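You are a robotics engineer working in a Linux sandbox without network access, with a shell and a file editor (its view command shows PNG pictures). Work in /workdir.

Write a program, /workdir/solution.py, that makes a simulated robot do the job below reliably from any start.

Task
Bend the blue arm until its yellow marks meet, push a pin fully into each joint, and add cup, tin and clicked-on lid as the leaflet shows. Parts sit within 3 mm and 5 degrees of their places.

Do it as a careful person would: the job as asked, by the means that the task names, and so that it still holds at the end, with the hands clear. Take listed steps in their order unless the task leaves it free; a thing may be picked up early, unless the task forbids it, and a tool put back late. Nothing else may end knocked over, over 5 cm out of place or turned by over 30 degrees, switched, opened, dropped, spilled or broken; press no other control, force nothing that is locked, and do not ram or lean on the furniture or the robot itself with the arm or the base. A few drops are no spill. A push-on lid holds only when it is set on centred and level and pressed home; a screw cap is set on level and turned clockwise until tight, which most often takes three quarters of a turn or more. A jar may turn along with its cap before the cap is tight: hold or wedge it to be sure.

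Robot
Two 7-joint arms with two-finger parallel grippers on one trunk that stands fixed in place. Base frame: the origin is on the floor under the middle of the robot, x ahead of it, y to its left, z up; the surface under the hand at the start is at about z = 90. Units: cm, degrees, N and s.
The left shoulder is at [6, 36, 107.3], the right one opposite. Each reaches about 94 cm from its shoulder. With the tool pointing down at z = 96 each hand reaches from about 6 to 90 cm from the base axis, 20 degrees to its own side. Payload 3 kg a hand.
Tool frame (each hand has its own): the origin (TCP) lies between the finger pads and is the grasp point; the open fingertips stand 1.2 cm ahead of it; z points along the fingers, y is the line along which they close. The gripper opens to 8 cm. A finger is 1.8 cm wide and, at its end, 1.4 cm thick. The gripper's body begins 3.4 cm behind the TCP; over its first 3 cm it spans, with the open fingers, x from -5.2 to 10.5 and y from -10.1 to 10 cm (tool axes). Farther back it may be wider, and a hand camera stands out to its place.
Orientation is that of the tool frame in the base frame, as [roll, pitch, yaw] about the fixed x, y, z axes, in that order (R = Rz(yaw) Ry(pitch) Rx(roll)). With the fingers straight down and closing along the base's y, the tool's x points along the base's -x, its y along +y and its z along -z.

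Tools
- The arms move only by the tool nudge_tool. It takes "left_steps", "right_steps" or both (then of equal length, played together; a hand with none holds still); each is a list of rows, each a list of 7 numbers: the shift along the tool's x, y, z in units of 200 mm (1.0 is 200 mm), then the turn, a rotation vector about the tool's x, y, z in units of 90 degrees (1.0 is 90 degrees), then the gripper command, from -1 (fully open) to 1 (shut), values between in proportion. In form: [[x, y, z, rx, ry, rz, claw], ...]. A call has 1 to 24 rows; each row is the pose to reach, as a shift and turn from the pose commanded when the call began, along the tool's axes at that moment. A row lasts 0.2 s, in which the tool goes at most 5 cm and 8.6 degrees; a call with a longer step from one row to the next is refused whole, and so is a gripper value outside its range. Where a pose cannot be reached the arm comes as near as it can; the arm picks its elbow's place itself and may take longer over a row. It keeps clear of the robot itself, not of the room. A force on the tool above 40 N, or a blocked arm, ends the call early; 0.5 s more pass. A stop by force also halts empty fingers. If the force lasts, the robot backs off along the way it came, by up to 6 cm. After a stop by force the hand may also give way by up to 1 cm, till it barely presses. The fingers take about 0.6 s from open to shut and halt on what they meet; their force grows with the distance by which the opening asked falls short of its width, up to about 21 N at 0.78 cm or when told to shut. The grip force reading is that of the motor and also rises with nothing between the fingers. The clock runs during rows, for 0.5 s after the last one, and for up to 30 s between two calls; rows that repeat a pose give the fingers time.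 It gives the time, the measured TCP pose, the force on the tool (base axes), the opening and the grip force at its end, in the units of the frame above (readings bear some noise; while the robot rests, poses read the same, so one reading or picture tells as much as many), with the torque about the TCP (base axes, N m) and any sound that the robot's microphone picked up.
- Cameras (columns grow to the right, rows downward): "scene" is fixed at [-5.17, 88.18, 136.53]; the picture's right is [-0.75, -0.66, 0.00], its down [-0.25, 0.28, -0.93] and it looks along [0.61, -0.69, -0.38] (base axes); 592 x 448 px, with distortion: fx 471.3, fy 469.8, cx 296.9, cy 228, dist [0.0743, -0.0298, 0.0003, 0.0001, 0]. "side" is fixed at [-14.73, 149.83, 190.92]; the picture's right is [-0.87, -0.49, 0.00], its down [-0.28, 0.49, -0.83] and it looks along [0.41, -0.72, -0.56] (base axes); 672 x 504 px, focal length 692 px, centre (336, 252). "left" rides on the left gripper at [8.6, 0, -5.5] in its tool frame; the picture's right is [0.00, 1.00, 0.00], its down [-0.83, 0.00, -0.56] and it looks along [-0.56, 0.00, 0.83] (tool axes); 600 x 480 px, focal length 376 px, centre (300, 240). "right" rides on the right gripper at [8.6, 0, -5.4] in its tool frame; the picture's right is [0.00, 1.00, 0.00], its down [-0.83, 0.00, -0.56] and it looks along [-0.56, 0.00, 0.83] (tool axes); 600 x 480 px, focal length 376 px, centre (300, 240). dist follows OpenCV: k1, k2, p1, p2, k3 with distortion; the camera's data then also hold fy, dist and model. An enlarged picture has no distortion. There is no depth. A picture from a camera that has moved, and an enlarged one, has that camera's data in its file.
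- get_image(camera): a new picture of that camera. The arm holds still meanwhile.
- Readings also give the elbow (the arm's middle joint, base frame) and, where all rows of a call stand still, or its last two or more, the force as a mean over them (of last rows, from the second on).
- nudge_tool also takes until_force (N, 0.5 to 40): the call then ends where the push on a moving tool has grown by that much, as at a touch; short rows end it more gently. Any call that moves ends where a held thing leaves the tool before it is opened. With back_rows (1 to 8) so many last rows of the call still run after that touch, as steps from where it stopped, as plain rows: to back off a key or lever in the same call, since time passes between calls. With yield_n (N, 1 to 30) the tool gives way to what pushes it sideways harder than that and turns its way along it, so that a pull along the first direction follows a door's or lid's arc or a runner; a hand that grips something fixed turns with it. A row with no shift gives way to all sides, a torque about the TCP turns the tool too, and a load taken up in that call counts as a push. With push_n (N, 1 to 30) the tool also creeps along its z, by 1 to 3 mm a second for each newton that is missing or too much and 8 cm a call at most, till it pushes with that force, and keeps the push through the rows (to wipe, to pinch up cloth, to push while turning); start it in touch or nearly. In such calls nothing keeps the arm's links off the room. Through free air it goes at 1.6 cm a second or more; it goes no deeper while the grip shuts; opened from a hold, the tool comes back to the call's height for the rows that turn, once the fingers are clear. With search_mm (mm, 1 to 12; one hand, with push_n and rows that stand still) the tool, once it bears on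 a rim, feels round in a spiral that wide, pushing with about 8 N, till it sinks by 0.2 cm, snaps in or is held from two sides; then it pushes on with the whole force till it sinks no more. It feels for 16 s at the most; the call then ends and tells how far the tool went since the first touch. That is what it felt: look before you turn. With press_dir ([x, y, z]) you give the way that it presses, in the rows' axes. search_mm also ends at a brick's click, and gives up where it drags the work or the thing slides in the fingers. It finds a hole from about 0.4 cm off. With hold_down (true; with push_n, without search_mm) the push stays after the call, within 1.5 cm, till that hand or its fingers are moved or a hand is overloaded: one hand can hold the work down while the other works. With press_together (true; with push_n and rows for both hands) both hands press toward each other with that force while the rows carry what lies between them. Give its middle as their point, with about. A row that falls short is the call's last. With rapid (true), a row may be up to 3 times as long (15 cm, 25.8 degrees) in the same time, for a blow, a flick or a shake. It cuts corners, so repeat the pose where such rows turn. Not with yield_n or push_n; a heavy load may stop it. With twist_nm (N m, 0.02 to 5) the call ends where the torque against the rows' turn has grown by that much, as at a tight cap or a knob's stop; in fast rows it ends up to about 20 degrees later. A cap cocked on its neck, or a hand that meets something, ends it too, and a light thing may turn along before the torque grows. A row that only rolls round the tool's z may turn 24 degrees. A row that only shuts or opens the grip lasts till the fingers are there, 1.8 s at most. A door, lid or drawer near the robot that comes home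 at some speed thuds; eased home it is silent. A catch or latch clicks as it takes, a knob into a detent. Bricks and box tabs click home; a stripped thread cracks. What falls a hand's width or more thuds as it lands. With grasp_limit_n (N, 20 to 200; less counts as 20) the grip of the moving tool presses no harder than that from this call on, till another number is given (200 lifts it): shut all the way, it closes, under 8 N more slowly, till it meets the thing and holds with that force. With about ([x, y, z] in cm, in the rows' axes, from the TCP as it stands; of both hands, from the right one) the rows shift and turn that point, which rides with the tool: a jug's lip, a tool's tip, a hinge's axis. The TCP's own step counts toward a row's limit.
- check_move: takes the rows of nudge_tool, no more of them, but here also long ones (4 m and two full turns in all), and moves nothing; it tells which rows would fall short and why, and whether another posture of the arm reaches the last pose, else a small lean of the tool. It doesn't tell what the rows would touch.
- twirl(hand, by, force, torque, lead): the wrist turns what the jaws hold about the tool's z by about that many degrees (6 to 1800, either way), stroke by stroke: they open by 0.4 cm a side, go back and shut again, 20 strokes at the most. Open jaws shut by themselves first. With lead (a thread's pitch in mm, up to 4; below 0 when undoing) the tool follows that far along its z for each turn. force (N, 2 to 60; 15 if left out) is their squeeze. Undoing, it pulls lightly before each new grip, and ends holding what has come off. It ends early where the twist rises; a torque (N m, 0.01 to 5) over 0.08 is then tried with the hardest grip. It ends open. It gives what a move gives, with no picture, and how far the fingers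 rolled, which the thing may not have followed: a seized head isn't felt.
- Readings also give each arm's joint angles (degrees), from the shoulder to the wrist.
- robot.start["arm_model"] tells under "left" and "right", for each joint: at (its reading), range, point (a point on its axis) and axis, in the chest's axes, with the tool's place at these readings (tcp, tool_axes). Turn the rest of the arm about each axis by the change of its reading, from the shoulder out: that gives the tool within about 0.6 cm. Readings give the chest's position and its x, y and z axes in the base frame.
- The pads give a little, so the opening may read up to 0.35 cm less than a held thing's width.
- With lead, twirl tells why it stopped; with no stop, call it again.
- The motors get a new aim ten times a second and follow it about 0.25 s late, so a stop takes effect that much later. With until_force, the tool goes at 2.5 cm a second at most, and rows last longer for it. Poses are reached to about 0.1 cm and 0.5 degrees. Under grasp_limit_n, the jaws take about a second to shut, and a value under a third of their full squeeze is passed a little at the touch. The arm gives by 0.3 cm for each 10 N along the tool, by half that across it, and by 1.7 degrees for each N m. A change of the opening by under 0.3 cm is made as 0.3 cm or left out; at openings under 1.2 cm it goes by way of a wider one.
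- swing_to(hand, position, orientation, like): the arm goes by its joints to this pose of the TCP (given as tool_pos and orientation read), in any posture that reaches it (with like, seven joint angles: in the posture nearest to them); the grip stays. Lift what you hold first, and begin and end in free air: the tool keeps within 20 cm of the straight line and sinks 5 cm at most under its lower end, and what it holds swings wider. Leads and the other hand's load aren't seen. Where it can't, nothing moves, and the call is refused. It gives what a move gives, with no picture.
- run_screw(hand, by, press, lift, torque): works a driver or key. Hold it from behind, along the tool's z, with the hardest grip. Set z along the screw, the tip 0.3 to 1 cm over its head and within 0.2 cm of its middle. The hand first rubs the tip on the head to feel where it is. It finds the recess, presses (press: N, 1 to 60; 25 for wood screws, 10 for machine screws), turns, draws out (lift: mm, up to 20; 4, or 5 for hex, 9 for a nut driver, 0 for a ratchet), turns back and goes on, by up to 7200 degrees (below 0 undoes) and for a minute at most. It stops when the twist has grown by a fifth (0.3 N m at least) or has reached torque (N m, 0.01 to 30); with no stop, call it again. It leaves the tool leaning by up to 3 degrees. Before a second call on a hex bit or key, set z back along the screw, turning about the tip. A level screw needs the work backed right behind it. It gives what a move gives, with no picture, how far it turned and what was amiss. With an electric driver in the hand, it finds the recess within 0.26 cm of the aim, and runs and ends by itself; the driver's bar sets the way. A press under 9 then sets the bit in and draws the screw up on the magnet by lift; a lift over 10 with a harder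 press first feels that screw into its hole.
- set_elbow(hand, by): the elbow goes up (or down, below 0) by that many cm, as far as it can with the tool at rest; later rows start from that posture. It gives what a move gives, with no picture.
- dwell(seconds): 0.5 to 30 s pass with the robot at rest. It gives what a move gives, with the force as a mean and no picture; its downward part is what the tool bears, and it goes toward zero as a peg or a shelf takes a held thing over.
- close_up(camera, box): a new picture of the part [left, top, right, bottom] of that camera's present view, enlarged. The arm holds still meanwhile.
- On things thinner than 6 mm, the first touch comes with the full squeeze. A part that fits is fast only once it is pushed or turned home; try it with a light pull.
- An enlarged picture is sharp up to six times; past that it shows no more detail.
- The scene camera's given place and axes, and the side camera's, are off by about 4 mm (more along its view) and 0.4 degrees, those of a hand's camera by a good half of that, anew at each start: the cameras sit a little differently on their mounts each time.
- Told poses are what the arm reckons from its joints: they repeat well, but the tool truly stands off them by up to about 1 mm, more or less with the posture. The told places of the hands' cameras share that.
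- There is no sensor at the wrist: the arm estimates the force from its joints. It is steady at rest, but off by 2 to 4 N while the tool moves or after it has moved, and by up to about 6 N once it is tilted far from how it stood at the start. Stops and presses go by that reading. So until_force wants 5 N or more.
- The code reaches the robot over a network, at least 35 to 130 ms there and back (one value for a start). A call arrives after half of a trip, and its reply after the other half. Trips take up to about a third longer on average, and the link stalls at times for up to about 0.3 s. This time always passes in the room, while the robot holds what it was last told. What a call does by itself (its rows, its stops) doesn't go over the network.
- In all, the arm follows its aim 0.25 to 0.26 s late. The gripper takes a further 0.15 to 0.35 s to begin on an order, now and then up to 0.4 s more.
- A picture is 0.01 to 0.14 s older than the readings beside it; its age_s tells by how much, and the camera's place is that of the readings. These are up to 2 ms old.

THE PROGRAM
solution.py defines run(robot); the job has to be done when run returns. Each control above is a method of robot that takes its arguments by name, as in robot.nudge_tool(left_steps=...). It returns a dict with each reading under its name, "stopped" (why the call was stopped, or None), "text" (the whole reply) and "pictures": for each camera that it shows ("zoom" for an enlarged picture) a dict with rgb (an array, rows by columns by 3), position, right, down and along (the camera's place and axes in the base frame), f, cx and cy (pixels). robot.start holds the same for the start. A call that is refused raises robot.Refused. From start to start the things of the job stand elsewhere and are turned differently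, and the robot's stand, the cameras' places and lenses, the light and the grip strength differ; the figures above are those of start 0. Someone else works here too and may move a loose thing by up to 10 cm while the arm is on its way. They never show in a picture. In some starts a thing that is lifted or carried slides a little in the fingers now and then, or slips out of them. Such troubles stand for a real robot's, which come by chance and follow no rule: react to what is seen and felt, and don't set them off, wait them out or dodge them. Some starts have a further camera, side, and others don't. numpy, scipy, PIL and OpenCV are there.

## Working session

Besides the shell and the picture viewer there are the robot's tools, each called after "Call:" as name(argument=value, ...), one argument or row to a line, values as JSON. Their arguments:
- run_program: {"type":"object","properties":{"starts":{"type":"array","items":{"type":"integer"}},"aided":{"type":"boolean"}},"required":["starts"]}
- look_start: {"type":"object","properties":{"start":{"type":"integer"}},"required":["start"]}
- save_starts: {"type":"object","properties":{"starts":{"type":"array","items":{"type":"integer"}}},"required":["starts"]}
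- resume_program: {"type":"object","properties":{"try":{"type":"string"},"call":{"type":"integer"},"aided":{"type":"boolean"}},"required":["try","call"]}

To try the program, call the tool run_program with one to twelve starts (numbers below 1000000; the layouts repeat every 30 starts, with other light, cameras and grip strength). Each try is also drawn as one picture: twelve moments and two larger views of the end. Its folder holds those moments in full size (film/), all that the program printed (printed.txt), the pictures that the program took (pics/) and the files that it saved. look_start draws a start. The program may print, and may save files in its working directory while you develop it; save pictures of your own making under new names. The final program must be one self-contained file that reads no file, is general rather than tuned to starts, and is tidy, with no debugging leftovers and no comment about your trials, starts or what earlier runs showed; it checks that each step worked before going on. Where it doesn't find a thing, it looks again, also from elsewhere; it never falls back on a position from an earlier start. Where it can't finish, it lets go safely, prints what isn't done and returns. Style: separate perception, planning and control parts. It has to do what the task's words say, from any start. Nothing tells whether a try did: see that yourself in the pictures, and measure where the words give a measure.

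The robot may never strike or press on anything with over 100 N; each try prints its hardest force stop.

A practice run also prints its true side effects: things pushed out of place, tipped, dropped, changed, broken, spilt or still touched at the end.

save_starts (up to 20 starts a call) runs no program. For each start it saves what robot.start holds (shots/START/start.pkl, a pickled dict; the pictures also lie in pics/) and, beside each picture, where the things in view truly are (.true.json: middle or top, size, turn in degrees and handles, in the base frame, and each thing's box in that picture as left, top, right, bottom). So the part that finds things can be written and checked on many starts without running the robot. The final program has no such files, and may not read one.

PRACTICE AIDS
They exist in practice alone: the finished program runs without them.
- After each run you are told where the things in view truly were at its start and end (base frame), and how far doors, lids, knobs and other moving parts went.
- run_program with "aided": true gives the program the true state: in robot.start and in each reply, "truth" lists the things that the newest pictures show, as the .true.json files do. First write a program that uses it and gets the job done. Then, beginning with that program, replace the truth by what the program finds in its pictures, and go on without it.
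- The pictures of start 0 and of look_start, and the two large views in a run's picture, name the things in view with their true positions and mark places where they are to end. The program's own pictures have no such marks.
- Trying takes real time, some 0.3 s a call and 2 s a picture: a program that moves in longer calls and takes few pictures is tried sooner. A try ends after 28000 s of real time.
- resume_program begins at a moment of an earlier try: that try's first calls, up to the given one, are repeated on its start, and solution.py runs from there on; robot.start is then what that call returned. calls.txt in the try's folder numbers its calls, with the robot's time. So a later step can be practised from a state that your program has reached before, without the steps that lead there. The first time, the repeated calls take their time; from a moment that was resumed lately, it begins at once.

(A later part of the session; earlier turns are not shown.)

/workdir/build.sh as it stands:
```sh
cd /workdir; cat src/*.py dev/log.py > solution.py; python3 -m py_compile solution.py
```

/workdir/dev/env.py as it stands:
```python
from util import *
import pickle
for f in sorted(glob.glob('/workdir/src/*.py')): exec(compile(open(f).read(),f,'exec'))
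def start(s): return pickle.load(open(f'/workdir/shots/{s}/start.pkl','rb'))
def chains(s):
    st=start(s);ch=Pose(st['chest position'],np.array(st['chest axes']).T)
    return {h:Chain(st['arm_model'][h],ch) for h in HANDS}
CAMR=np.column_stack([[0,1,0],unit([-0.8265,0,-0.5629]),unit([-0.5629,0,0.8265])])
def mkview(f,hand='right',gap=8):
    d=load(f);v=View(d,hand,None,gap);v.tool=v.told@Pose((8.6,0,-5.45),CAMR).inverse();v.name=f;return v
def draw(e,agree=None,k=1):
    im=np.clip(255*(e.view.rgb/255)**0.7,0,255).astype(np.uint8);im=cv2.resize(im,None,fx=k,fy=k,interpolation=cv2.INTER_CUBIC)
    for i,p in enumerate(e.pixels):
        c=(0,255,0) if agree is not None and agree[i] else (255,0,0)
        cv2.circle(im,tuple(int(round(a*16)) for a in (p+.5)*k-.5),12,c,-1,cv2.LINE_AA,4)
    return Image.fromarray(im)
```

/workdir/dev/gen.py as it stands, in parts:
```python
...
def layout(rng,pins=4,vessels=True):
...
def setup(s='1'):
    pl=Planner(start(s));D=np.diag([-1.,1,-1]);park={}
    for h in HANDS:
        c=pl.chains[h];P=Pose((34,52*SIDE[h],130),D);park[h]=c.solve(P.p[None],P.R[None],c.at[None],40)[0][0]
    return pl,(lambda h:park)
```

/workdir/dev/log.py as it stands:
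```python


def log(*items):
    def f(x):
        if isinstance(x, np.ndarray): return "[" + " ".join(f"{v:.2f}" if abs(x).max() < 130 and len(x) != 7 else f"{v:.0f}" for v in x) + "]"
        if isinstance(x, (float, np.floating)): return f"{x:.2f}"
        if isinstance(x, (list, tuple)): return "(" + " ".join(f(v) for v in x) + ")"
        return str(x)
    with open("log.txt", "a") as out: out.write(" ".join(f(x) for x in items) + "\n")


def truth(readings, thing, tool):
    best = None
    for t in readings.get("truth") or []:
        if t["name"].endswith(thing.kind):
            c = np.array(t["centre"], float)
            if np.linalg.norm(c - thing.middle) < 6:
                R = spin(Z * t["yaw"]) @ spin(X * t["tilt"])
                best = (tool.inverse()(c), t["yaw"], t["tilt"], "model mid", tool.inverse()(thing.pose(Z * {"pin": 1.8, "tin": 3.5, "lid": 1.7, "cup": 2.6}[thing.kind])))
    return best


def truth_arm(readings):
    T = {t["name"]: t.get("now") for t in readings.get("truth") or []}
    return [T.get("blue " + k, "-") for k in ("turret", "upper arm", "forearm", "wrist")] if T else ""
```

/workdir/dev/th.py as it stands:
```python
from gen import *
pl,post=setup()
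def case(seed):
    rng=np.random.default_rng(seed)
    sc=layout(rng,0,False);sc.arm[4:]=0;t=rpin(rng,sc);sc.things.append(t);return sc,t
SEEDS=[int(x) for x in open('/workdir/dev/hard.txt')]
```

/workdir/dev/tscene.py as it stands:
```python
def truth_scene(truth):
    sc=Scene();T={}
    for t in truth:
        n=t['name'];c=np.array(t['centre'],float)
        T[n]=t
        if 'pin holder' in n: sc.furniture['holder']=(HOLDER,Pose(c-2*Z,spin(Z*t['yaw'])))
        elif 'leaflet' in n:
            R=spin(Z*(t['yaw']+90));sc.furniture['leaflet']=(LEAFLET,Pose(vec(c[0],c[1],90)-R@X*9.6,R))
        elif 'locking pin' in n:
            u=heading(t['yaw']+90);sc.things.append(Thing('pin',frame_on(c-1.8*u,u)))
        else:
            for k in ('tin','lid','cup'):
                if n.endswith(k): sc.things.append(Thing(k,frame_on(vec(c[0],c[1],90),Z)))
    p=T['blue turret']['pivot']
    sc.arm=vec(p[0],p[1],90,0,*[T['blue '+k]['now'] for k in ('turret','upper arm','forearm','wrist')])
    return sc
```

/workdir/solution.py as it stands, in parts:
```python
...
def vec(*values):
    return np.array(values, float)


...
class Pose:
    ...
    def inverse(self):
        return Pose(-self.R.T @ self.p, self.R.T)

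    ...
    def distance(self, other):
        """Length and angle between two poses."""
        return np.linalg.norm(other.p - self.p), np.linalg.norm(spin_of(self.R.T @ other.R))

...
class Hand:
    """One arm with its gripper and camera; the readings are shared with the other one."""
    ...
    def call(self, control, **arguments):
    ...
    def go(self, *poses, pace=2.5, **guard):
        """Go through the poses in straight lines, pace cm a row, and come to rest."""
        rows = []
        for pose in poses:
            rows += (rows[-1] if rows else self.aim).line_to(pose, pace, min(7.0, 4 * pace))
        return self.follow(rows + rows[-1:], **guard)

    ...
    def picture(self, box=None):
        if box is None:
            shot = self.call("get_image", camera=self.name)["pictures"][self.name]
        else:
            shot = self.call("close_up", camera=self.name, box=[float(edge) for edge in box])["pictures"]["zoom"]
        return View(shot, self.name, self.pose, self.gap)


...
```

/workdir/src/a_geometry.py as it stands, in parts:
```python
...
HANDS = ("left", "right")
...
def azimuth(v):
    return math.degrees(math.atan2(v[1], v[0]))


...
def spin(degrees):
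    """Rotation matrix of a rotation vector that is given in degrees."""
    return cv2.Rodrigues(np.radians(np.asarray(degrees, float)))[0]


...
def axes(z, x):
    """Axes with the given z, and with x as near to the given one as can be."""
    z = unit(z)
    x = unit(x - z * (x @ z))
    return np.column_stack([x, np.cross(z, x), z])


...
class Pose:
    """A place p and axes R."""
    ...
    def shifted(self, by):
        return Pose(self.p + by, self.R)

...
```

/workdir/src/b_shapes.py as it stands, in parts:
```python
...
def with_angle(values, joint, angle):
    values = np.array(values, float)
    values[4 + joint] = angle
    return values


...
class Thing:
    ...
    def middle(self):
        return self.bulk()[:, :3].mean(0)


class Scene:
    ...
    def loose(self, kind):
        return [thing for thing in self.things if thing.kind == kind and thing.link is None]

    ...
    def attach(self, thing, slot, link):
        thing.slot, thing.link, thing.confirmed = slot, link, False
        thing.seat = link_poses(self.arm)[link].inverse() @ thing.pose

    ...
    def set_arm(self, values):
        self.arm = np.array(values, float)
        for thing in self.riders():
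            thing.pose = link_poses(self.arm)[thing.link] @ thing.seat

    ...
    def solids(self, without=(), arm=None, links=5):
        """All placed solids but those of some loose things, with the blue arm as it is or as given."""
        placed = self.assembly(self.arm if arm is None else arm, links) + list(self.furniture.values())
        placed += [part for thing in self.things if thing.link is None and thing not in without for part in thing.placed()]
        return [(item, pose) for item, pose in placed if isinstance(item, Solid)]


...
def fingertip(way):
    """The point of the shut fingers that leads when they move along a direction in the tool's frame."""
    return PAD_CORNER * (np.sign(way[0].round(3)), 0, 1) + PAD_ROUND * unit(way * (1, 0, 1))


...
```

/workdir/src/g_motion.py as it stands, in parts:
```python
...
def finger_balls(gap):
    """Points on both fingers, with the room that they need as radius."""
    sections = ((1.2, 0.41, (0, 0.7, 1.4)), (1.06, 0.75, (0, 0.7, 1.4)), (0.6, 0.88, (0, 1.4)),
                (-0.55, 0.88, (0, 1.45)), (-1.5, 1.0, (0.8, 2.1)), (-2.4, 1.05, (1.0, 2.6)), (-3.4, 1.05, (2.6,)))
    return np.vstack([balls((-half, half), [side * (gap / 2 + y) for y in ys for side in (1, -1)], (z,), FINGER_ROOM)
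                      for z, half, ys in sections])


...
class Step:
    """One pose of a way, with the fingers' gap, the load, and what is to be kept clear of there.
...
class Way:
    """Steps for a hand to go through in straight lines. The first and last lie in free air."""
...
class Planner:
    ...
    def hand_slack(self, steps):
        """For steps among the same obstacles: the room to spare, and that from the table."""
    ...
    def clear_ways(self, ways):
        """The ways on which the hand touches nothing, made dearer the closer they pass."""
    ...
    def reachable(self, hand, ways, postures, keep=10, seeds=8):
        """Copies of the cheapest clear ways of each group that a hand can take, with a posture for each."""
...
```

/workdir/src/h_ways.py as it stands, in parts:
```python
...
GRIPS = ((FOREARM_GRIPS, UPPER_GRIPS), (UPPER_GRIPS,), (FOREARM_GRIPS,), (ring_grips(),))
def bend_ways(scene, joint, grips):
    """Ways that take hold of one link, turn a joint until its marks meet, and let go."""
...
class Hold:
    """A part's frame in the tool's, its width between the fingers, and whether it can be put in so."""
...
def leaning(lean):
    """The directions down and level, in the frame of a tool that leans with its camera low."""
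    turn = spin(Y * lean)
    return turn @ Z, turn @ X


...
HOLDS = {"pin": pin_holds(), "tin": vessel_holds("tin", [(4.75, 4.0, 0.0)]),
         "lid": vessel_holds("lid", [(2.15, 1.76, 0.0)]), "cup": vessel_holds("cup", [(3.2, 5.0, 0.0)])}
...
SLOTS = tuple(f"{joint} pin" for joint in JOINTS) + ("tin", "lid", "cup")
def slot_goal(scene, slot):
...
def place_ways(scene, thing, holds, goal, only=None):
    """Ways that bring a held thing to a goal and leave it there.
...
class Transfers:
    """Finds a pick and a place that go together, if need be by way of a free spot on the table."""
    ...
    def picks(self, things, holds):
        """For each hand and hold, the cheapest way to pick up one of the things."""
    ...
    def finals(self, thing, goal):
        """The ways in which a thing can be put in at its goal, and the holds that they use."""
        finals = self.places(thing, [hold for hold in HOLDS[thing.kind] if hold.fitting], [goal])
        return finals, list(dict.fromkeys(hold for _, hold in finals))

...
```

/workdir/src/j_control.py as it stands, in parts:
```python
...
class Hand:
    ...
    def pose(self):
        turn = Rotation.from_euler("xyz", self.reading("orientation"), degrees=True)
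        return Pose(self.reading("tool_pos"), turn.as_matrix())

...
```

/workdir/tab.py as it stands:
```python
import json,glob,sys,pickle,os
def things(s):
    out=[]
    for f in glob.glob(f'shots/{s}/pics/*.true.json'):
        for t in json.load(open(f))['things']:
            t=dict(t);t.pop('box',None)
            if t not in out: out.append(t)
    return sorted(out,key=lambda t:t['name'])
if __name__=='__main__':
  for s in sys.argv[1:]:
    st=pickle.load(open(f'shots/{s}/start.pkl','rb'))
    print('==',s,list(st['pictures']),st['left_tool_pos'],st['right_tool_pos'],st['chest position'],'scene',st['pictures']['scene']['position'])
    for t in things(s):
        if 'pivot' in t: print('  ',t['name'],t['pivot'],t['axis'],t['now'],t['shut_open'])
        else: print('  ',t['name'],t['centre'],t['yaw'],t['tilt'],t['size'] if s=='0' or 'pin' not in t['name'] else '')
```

```bash
cd /workdir/dev && cat > th3.py <<'E'
from th import *
from tab import things
exec(open('/workdir/dev/tscene.py').read())
def real(s,xy):
    sc=truth_scene(things(s));sc.arm[4:]=0
    t=min(sc.loose('pin'),key=lambda t:np.linalg.norm(t.middle[:2]-xy));sc.things=[t];return sc,t
cases=[('r6',*real('6',(73.6,-0.4))),('r0',*real('0',(59.4,33.7)))]+[(s,*case(s)) for s in (194,436,672,740,1027,272,287,519,546,990,1220,1398)]
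for name,sc,t in cases[int(sys.argv[1])::2]:
    others=sc.solids([t]);W=[]
    for (gap,tilt),lean,yaw in itertools.product(((0,0),(0,20),(0,-20),(8,-12),(8,12),(8,-25),(8,25),(8,40),(8,-40),(8,55),(8,-55)),(-45,-30,-15,0,15,30,45),range(0,360,15)):
        turn = spin(Z * yaw) @ spin(X * (180 + tilt)) @ spin(Y * -lean)
        points = finger_balls(gap)[:, :3] @ turn.T
        tip = points[points[:, 2] < points[:, 2].min() + 1.0]
        P=Pose(t.pose.p-np.append(tip[:,:2].mean(0),0)+Z*(0.95-0.8-tip[:,2].min()),turn)
        W.append(Way([Step(P.shifted(2.5*Z),gap,others),Step(P,gap,others)],0,(gap,tilt,lean,yaw)))
    C=pl.clear_ways(W);R=[w for h in HANDS for w in pl.reachable(h,C,post(h),300,6)]
    lf=sc.furniture['leaflet'][1]
    print(name,(t.pose.p-sc.arm[:3])[:2].round(0),round(azimuth(t.pose.z)),'base',sc.arm[:2],'leaf',(lf.p-sc.arm[:3])[:2].round(0),len(C),len(R),[(w.hand[0],)+w.choice for w in sorted(R,key=lambda w:w.cost)[:4]],flush=True)
E
(timeout 570 python3 th3.py 0 > /tmp/a.txt 2>&1 &) ; timeout 570 python3 th3.py 1 > /tmp/b.txt 2>&1; sleep 5; cat /tmp/a.txt /tmp/b.txt
```

```text
r6 [11.  3.] -103 base [63.5 -1.5] leaf [17. 21.] 109 53 [('l', 8, 40, 0, 150), ('l', 0, 20, 0, 165), ('l', 8, -40, 0, 345), ('l', 8, -40, 0, 330)]
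194 [10.  2.] 110 base [63.5 23.5] leaf [13. 20.] 9 6 [('l', 8, 40, 15, 150), ('l', 8, -25, 0, 330), ('l', 8, -12, 0, 165), ('l', 8, -40, -15, 330)]
672 [13. -5.] 125 base [63.5 13.5] leaf [10. 26.] 314 2 [('l', 8, 12, -15, 195), ('l', 8, -12, 15, 15)]
1027 [10.  1.] -34 base [63.5 -1.5] leaf [16. 15.] 17 5 [('l', 8, -40, 0, 330), ('l', 8, -25, 0, 330), ('l', 8, -25, 0, 345), ('l', 8, 12, -15, 210)]
287 [9. 5.] -75 base [63.5 23.5] leaf [10. 24.] 0 0 []
546 [12. -4.] -105 base [58.5 18.5] leaf [14. 22.] 67 10 [('l', 0, 20, 15, 0), ('l', 0, 20, -15, 90), ('l', 8, -40, 0, 210), ('l', 8, -40, 0, 225)]
1220 [ 9. 13.] 122 base [58.5 13.5] leaf [11. 14.] 24 22 [('l', 8, 40, 15, 210), ('l', 8, 12, -30, 15), ('l', 8, 25, 15, 195), ('l', 8, -12, 15, 195)]
r0 [ 1. 13.] 90 base [58.5 18.5] leaf [12. 24.] 161 162 [('l', 8, 12, 0, 90), ('l', 8, 25, -15, 105), ('l', 8, 25, 0, 90), ('l', 8, 25, 15, 90)]
436 [10. -1.] -18 base [63.5  3.5] leaf [11. 29.] 54 2 [('l', 8, -25, 15, 15), ('l', 0, 0, -15, 225)]
740 [10.  3.] -89 base [58.5  3.5] leaf [11. 26.] 12 7 [('l', 8, -12, 15, 0), ('l', 8, 25, 0, 60), ('l', 8, -25, 0, 345), ('l', 8, -25, 15, 0)]
272 [10. -3.] 86 base [58.5  8.5] leaf [17. 25.] 100 20 [('l', 8, -40, 0, 330), ('l', 0, -20, 15, 345), ('l', 8, -40, 15, 0), ('l', 8, -40, 0, 345)]
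519 [10.  4.] 104 base [63.5 -1.5] leaf [16. 23.] 0 0 []
990 [13. -7.] 148 base [63.5 -1.5] leaf [10. 22.] 129 4 [('r', 0, 0, -45, 120), ('r', 8, -25, -45, 120), ('r', 8, -40, 30, 255), ('r', 8, 25, 45, 300)]
1398 [10. -7.] 48 base [58.5 -1.5] leaf [11. 28.] 155 15 [('r', 8, -25, -45, 150), ('r', 8, 12, -45, 135), ('r', 8, 12, -45, 150), ('r', 8, -12, -45, 135)]
```

```bash
cd /workdir/dev && cat > tb.py <<'E'
from gen import *
pl,post=setup()
def cheapest(batches,keep=24):
    ways=[w for b in batches for w in pl.clear_ways(b)]
    f=[w for h in HANDS for w in pl.reachable(h,ways,post(h),keep,8)]
    return len(ways),len(f),min(f,key=lambda w:w.cost,default=None)
for seed in range(int(sys.argv[1]),int(sys.argv[2])):
    sc=layout(np.random.default_rng(seed));txt='';bad=False
    for j in range(4):
        n,m,w=cheapest([bend_ways(sc,j,g) for g in GRIPS[j]]);txt+=f' | {n},{m} '+('%.1f'%w.cost if w else 'NONE');bad|=w is None
        sc.set_arm(with_angle(sc.arm,j,0))
    tr=Transfers(pl,sc,post)
    for slot in ('tin','lid','cup'):
        t=sc.loose(slot)[0];g=slot_goal(sc,slot);F,U=tr.finals(t,g);d=tr.cheapest(tr.picks([t],U),F)
        txt+=f' | {slot} {len(F)} '+('%.1f'%(d[0].cost+d[1].cost) if d else 'none/%d'%len(tr.picks([t],HOLDS[slot])))
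        t.pose=g.pose;sc.attach(t,slot,g.link)
        if slot=='lid':
            sc.set_arm(np.r_[sc.arm[:5],4,4,4])
            for j in (1,2,3):
                n,m,w=cheapest([bend_ways(sc,j,g) for g in GRIPS[j]]);txt+=f' | {n},{m} '+('%.1f'%w.cost if w else 'NONE');sc.set_arm(with_angle(sc.arm,j,0))
    print(seed,sc.arm[:2],txt,flush=True)
E
(timeout 570 python3 tb.py 0 40 > /tmp/a.txt 2>&1 &) ; timeout 570 python3 tb.py 40 80 > /tmp/b.txt 2>&1; sleep 15; cat /tmp/a.txt /tmp/b.txt | wc -l;  cat /tmp/a.txt /tmp/b.txt | grep -i none; head -12 /tmp/a.txt
```

```text
80
7 [63.5 13.5]  | 54,21 2.2 | 27,24 0.7 | 27,7 1.6 | 23,21 0.9 | tin 16 2.2 | lid 16 3.1 | 19,19 1.0 | 7,7 1.6 | 0,0 NONE | cup 4 6.1
20 [63.5  3.5]  | 54,27 2.1 | 27,24 0.7 | 27,20 0.9 | 28,24 0.9 | tin 13 2.1 | lid 15 3.2 | 19,19 1.0 | 7,7 1.5 | 1,0 NONE | cup 4 5.8
23 [58.5 18.5]  | 54,24 2.1 | 27,24 0.7 | 27,10 1.6 | 8,11 1.9 | tin 16 2.3 | lid 16 3.3 | 19,19 0.9 | 7,12 1.6 | 1,0 NONE | cup 4 5.8
29 [63.5 -1.5]  | 54,40 2.1 | 27,24 0.7 | 27,22 0.8 | 21,21 1.4 | tin 10 2.2 | lid 15 2.8 | 19,19 1.0 | 7,7 1.5 | 0,0 NONE | cup 4 5.8
45 [63.5 13.5]  | 54,23 2.1 | 27,24 0.7 | 27,7 1.6 | 9,9 1.9 | tin 16 2.2 | lid 16 3.0 | 19,19 1.0 | 7,7 1.6 | 0,0 NONE | cup 4 5.8
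66 [63.5 23.5]  | 54,21 2.1 | 27,24 0.7 | 27,3 2.3 | 14,18 1.5 | tin 16 2.3 | lid 16 3.1 | 19,19 1.0 | 7,12 1.6 | 0,0 NONE | cup 4 5.8
0 [63.5 13.5]  | 54,22 2.1 | 27,24 0.7 | 27,7 1.6 | 10,10 1.7 | tin 16 2.3 | lid 16 2.9 | 19,19 1.0 | 7,7 1.6 | 3,1 4.7 | cup 4 5.8
1 [58.5 13.5]  | 54,52 1.0 | 27,24 0.7 | 27,17 0.9 | 29,23 0.9 | tin 16 2.6 | lid 16 2.9 | 19,19 1.0 | 7,7 1.6 | 3,1 4.7 | cup 4 5.8
2 [63.5  3.5]  | 54,28 2.1 | 27,24 0.7 | 27,20 0.9 | 14,14 1.8 | tin 13 2.2 | lid 15 2.9 | 19,19 1.0 | 7,7 1.5 | 3,2 4.2 | cup 4 5.8
3 [63.5 -1.5]  | 54,39 2.1 | 27,24 0.7 | 27,22 0.9 | 30,23 0.9 | tin 10 2.5 | lid 15 2.8 | 19,19 1.0 | 7,7 1.5 | 3,1 5.2 | cup 4 5.8
4 [63.5 23.5]  | 54,22 2.1 | 27,24 0.7 | 27,5 2.3 | 24,35 1.0 | tin 16 2.3 | lid 16 3.0 | 19,19 1.0 | 7,12 1.6 | 1,2 4.8 | cup 4 5.8
5 [63.5 18.5]  | 54,24 2.1 | 27,24 0.7 | 27,6 1.7 | 30,26 1.0 | tin 16 2.7 | lid 16 2.9 | 19,19 1.0 | 7,7 1.6 | 3,3 4.2 | cup 4 5.8
6 [58.5 13.5]  | 54,51 1.0 | 27,24 0.7 | 27,18 0.9 | 26,24 0.9 | tin 16 2.2 | lid 16 2.8 | 19,19 1.0 | 7,7 1.6 | 3,3 4.2 | cup 4 5.8
7 [63.5 13.5]  | 54,21 2.2 | 27,24 0.7 | 27,7 1.6 | 23,21 0.9 | tin 16 2.2 | lid 16 3.1 | 19,19 1.0 | 7,7 1.6 | 0,0 NONE | cup 4 6.1
8 [63.5  3.5]  | 54,27 2.1 | 27,23 0.7 | 27,20 0.9 | 27,24 0.9 | tin 13 2.2 | lid 15 2.8 | 19,19 1.0 | 7,7 1.5 | 3,2 4.2 | cup 4 7.1
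9 [58.5 23.5]  | 54,24 2.1 | 27,24 0.7 | 27,24 0.8 | 12,22 1.9 | tin 16 2.4 | lid 16 3.0 | 19,19 0.9 | 7,14 1.6 | 3,1 4.7 | cup 4 5.8
10 [63.5 23.5]  | 54,21 2.1 | 27,24 0.7 | 27,4 2.3 | 20,24 1.5 | tin 16 2.3 | lid 16 3.2 | 19,19 1.0 | 7,12 1.6 | 3,4 4.2 | cup 4 5.8
11 [58.5 -1.5]  | 54,65 1.0 | 27,24 0.7 | 27,22 0.8 | 26,23 0.9 | tin 12 2.8 | lid 15 3.1 | 19,19 1.0 | 7,7 1.5 | 1,1 4.6 | cup 4 5.9
```

```bash
cd /workdir/dev && cat > tc.py <<'E'
from gen import *
pl,post=setup()
print(pl.chains['left'].low,pl.chains['left'].high)
def vh(height,lean):
    down, level = leaning(lean)
    h=Hold('cup',Pose(down * (height + fingertip(down) @ down), axes(-down, level)),5.0,0);h.tag=(height,lean);return h
for seed in (8,9):
    sc=layout(np.random.default_rng(seed));sc.arm[4:]=0;tr=Transfers(pl,sc,post)
    for slot in SLOTS[:-1]:
        t=sc.loose(slot.split()[-1])[0];g=slot_goal(sc,slot);t.pose=g.pose;sc.attach(t,slot,g.link)
    t=sc.loose('cup')[0];g=slot_goal(sc,'cup');print(sc.arm[:2])
    for height in (3.2,3.9):
      for lean in (20,28,35,42,48,-35,-45,-55,-65,-75):
        h=vh(height,lean);W=place_ways(sc,t,[h],g);C=pl.clear_ways(W)
        R=sorted([w for hand in HANDS for w in pl.reachable(hand,C,post(hand),40,10)],key=lambda w:w.cost)
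        sl=lambda w:[round(float(min(x[0] for x in pl.hand_slack([s]))),1) for s in w.steps]
        print(h.tag,len(C),len(R),[(w.hand[0],w.choice[:2],round(w.cost,1),sl(w)) for w in R[:2]])
E
python3 tc.py | sed 's/np.float64//g'
```

```text
[-164.  -99. -164.    6. -164.  -33. -209.] [164.  99. 164. 174. 164. 179. 119.]
[63.5  3.5]
(3.2, 20) 0 0 []
(3.2, 28) 0 0 []
(3.2, 35) 0 0 []
(3.2, 42) 6 12 [('r', (165, 1), (1.9), [0.6, 0.7, 1.2, 1.6, 0.6]), ('l', (180, 1), (1.9), [0.3, 0.7, 1.7, 1.8, 0.3])]
(3.2, 48) 7 14 [('l', (195, 1), (2.4), [0.1, 0.7, 0.5, 1.8, 0.1]), ('r', (165, 1), (2.5), [1.3, 0.7, 0.5, 1.8, 1.5])]
(3.2, -35) 0 0 []
(3.2, -45) 0 0 []
(3.2, -55) 0 0 []
(3.2, -65) 4 8 [('r', (345, 1), (2.9), [2.0, 0.3, 0.5, 0.3, 2.0]), ('l', (345, 1), (3.0), [2.0, 0.3, 0.5, 0.3, 2.0])]
(3.2, -75) 2 4 [('l', (0, 1), (4.1), [2.0, 0.2, 0.0, 0.2, 2.0]), ('r', (0, 1), (4.1), [2.0, 0.2, 0.0, 0.2, 2.0])]
(3.9, 20) 0 0 []
(3.9, 28) 0 0 []
(3.9, 35) 0 0 []
(3.9, 42) 4 8 [('r', (165, 1), (1.9), [1.0, 0.7, 1.6, 1.1, 1.2]), ('l', (180, 1), (1.9), [0.9, 0.7, 2.0, 1.1, 0.9])]
(3.9, 48) 4 8 [('l', (180, 1), (2.0), [1.4, 0.7, 1.2, 1.4, 1.4]), ('r', (165, 1), (2.0), [1.3, 0.7, 1.2, 2.0, 1.4])]
(3.9, -35) 0 0 []
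(3.9, -45) 0 0 []
(3.9, -55) 0 0 []
(3.9, -65) 0 0 []
(3.9, -75) 7 11 [('r', (345, 1), (2.6), [2.0, 0.7, 0.4, 0.5, 2.0]), ('l', (15, 1), (2.6), [1.8, 0.5, 0.4, 0.5, 1.0])]
[58.5 23.5]
(3.2, 20) 0 0 []
(3.2, 28) 0 0 []
(3.2, 35) 0 0 []
(3.2, 42) 6 12 [('r', (165, 1), (1.9), [0.6, 0.7, 1.2, 1.6, 0.6]), ('r', (180, 1), (1.9), [0.3, 0.7, 1.7, 1.8, 0.3])]
(3.2, 48) 7 14 [('r', (180, 1), (2.4), [1.4, 0.7, 0.5, 1.8, 1.4]), ('r', (165, 1), (2.5), [1.3, 0.7, 0.5, 1.8, 1.5])]
(3.2, -35) 0 0 []
(3.2, -45) 0 0 []
(3.2, -55) 0 0 []
(3.2, -65) 4 8 [('r', (345, 1), (2.9), [2.0, 0.3, 0.5, 0.3, 2.0]), ('r', (345, 2), (3.2), [2.0, 0.3, 0.5, 0.3, 2.0])]
(3.2, -75) 2 4 [('r', (0, 1), (4.0), [2.0, 0.2, 0.0, 0.2, 2.0]), ('l', (0, 1), (4.3), [2.0, 0.2, 0.0, 0.2, 2.0])]
(3.9, 20) 0 0 []
(3.9, 28) 0 0 []
(3.9, 35) 0 0 []
(3.9, 42) 4 8 [('l', (180, 1), (1.9), [0.9, 0.7, 2.0, 1.1, 0.9]), ('r', (165, 1), (1.9), [1.0, 0.7, 1.6, 1.1, 1.2])]
(3.9, 48) 4 8 [('r', (165, 1), (1.9), [1.3, 0.7, 1.2, 2.0, 1.4]), ('r', (180, 1), (2.0), [1.4, 0.7, 1.2, 1.4, 1.4])]
(3.9, -35) 0 0 []
(3.9, -45) 0 0 []
(3.9, -55) 0 0 []
(3.9, -65) 0 0 []
(3.9, -75) 7 14 [('r', (345, 1), (2.6), [2.0, 0.7, 0.4, 0.5, 2.0]), ('l', (15, 1), (2.6), [1.8, 0.5, 0.4, 0.5, 1.0])]
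```

```bash
cd /workdir && ls runs/021_start1/pics | grep zoom.png | paste -sd' '; sed -n 186,204p runs/021_start1/calls.txt | paste -sd';'
```

```text
102_zoom.png 106_zoom.png 110_zoom.png 140_zoom.png 144_zoom.png 147_zoom.png 172_zoom.png 175_zoom.png 179_zoom.png 202_zoom.png 208_zoom.png 212_zoom.png 218_zoom.png 221_zoom.png 244_zoom.png 248_zoom.png 252_zoom.png 272_zoom.png 276_zoom.png 280_zoom.png 357_zoom.png 360_zoom.png 363_zoom.png 380_zoom.png 383_zoom.png 386_zoom.png 403_zoom.png 406_zoom.png 409_zoom.png 426_zoom.png 429_zoom.png 432_zoom.png 449_zoom.png 455_zoom.png 458_zoom.png
186 404.3 s get_image;187 404.9 s close_up;188 406.8 s nudge_tool;189 410.8 s nudge_tool;190 412.5 s nudge_tool;191 414.5 s nudge_tool;192 416.2 s nudge_tool;193 421.1 s nudge_tool;194 423.8 s nudge_tool;195 426.5 s swing_to;196 428.7 s swing_to;197 431.4 s swing_to;198 431.5 s get_image;199 435.5 s swing_to;200 435.6 s get_image;201 437.6 s nudge_tool;202 441.6 s nudge_tool;203 441.8 s get_image;204 444.7 s nudge_tool
```

```bash
cd /workdir && grep -n close_up runs/021_start1/calls.txt | head -14 | cut -d: -f2| paste -sd';'; sed -n 172,187p runs/021_start1/calls.txt | paste -sd';'
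```

```text
81 188.0 s close_up;85 195.9 s close_up;88 200.8 s close_up;114 258.0 s close_up;117 264.1 s close_up;120 269.1 s close_up;142 319.7 s close_up;145 324.2 s close_up;148 329.4 s close_up;169 374.1 s close_up;175 386.6 s close_up;178 391.4 s close_up;184 400.1 s close_up;187 404.9 s close_up
172 383.2 s swing_to;173 385.8 s swing_to;174 385.9 s get_image;175 386.6 s close_up;176 390.7 s nudge_tool;177 390.9 s get_image;178 391.4 s close_up;179 393.0 s nudge_tool;180 395.7 s nudge_tool;181 398.4 s nudge_tool;182 399.4 s swing_to;183 399.5 s get_image;184 400.1 s close_up;185 404.2 s nudge_tool;186 404.3 s get_image;187 404.9 s close_up
```

```bash
cd /workdir && cat > dev/s_search.py <<'E'


def run(robot):
    r = dict(robot.start); hand = Hand(robot, "left", r); hand.opening = 0.0
    before = hand.aim
    for off in (vec(0, 0, 0), vec(0, 0.3, 0), vec(0, 0, 0.35), vec(0, -0.35, -0.2)):
        b = before.shifted(off); hand.go(b)
        stopped = hand.go(b.shifted(3.1 * X), pace=0.2, until_force=9.0)
        log("off", off, stopped, hand.pose.p - before.p, hand.force)
        if stopped:
            reply = hand.call("nudge_tool", left_steps=[[0, 0, 0, 0, 0, 0, 1.0]] * 2, push_n=10, search_mm=5, press_dir=[float(v) for v in X @ hand.aim.R])
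            log(reply["stopped"], [l for l in reply["text"].splitlines() if not l.startswith(("left_", "right_", "chest", "truth"))], reply["t"])
            log("  after", hand.pose.p - before.p, hand.pose.distance(before)[1], hand.force, hand.gap, truth_arm(r))
            hand.aim = hand.pose
        hand.go(hand.aim.shifted(X * ((before.p - hand.aim.p) @ X)), pace=0.5)
        hand.picture()
        log("  out", hand.pose.p - before.p, [(hand.pose.inverse()(t["centre"]), t["yaw"], t["tilt"]) for t in r.get("truth", []) if t["name"].endswith("locking pin") and np.linalg.norm(t["centre"] - hand.pose.p) < 4], truth_arm(r))
E
cat src/*.py dev/log.py dev/s_search.py > solution.py
```

```text
(no output)
```

Call:
resume_program(
  try="021_start1",
  call=179,
  aided=true,
)

```text
start 1: the program ran to its end; ended at 447 s after 19 calls; force stops 0; side effects: arm pin shoulder is still touched; picture: runs/022_start1/film.png
truly, at the start (base frame, cm): red locking pin middle [49.3, 34.1, 90.8], turned -120.0 degrees; red locking pin middle [66.8, 23.2, 90.8], turned 108.0 degrees; red locking pin middle [45.9, 44.4, 90.8], turned 107.0 degrees; red locking pin middle [57.0, 49.9, 90.8], turned -131.0 degrees; small shaker tin middle [50.2, -27.0, 93.5], turned 150.0 degrees; small orange cup middle [58.2, -44.5, 92.6], turned -43.0 degrees; small shaker lid middle [62.9, -25.0, 91.7], turned 82.0 degrees; blue forearm middle [74.1, -7.6, 108.7], turned to -60.0 degrees (shut -90.0, open 15.0); blue wrist middle [75.9, -15.6, 105.1], turned to 45.0 degrees (shut -45.0, open 75.0); blue upper arm middle [65.6, 2.4, 105.8], turned to 30.0 degrees (shut -30.0, open 45.0); pin holder middle [60.0, 31.0, 92.0], turned -90.0 degrees; blue turret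 middle [64.0, 8.8, 96.9], turned to 30.0 degrees (shut -45.0, open 60.0); leaflet middle [87.7, 25.7, 103.3], turned -83.0 degrees
truly, at the end (base frame, cm): red locking pin middle [62.0, 3.2, 118.2], turned -92.0 degrees; red locking pin middle [57.8, -5.5, 106.9], turned -88.0 degrees; red locking pin middle [62.2, 8.8, 102.4], turned -93.0 degrees; red locking pin middle [60.6, 13.2, 94.1], turned 11.0 degrees; small shaker tin middle [50.2, -27.0, 93.5], turned 150.0 degrees; small orange cup middle [58.2, -44.5, 92.6], turned -43.0 degrees; small shaker lid middle [62.9, -25.0, 91.7], turned 82.0 degrees; blue wrist middle [62.0, -6.8, 104.9], turned to 0.6 degrees (shut -45.0, open 75.0); blue forearm middle [64.4, -1.5, 111.0], turned to -0.2 degrees (shut -90.0, open 15.0); blue upper arm middle [62.2, 5.6, 108.2], turned to 0.5 degrees (shut -30.0, open 45.0); blue turret middle [64.1, 8.5, 96.9], turned to -1.0 degrees (shut -45.0, open 60.0); pin holder middle [60.0, 31.0, 92.0], turned -90.0 degrees
truly, parts that move: blue forearm turns from -90 (shut) to 15 (open) degrees: -60 at the start, -60 to 0.6 on the way, -0.2 at the end; blue wrist turns from -45 (shut) to 75 (open) degrees: 45 at the start, 0.2 to 45.1 on the way, 0.6 at the end; blue upper arm turns from -30 (shut) to 45 (open) degrees: 30 at the start, 0 to 30.1 on the way, 0.5 at the end; blue turret turns from -45 (shut) to 60 (open) degrees: 30 at the start, -1 to 30.4 on the way, -1 at the end
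```

```bash
cd /workdir && sh build.sh; cut -c1-600 runs/022_start1/log.txt
```

```text
off [0.00 0.00 0.00] False [3.15 0.01 0.04] [-0.50 1.20 0.40]
  out [-0.02 -0.01 0.01] (([1.71 -0.01 1.17] -89.00 89)) (0.50 0.40 0.40 0.30)
off [0.00 0.30 0.00] True [1.11 0.24 0.02] [-1.40 -0.60 -0.90]
stopped in row 2 (left hand): it sank and bears again, or is held from two sides; the commanded pose is now the measured one (t: 413.1 left joints allow a turn about the tool's z of: [80.0, -260.0] the left tool went since the first touch: [3.49, -0.23, 0.07] stopped in row 2 (left hand): it sank and bears again, or is held from two sides; the commanded pose is now the measured one) 413.10
  after [4.61 0.02 0.09] 0.70 [-2.20 0.70 0.40] 1.47 (1.50 0.40 0.40 0.20)
  out [0.09 -0.02 0.07] (([1.71 -0.01 1.14] -89.00 89)) (-1.00 0.40 0.40 0.70)
off [0.00 0.00 0.35] True [1.17 -0.11 0.37] [-3.10 -0.60 -2.10]
stopped in row 2 (left hand): it sank and bears again, or is held from two sides; the commanded pose is now the measured one (t: 426.3 left joints allow a turn about the tool's z of: [80.0, -260.0] the left tool went since the first touch: [3.44, 0.07, -0.23] stopped in row 2 (left hand): it sank and bears again, or is held from two sides; the commanded pose is now the measured one) 426.30
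  after [4.63 -0.06 0.14] 1.08 [-2.80 0.80 -0.40] 1.49 (1.50 0.20 0.20 0.30)
  out [0.08 -0.07 0.09] (([1.63 -0.05 1.13] -89.00 90)) (-1.00 0.30 0.20 0.70)
off [0.00 -0.35 -0.20] True [1.21 -0.44 -0.21] [-1.90 1.30 1.40]
stopped in row 2 (left hand): it sank and bears again, or is held from two sides; the commanded pose is now the measured one (t: 444.5 left joints allow a turn about the tool's z of: [90.0, -250.0] the left tool went since the first touch: [2.52, 0.24, 0.39] stopped in row 2 (left hand): it sank and bears again, or is held from two sides; the commanded pose is now the measured one) 444.50
  after [3.72 -0.20 0.18] 1.75 [-1.30 0.80 -1.30] 1.49 (1.40 0.50 -0.00 0.50)
  out [0.02 -0.17 0.20] (([1.68 -0.02 1.17] -88.00 89)) (-1.00 0.50 -0.20 0.60)
```

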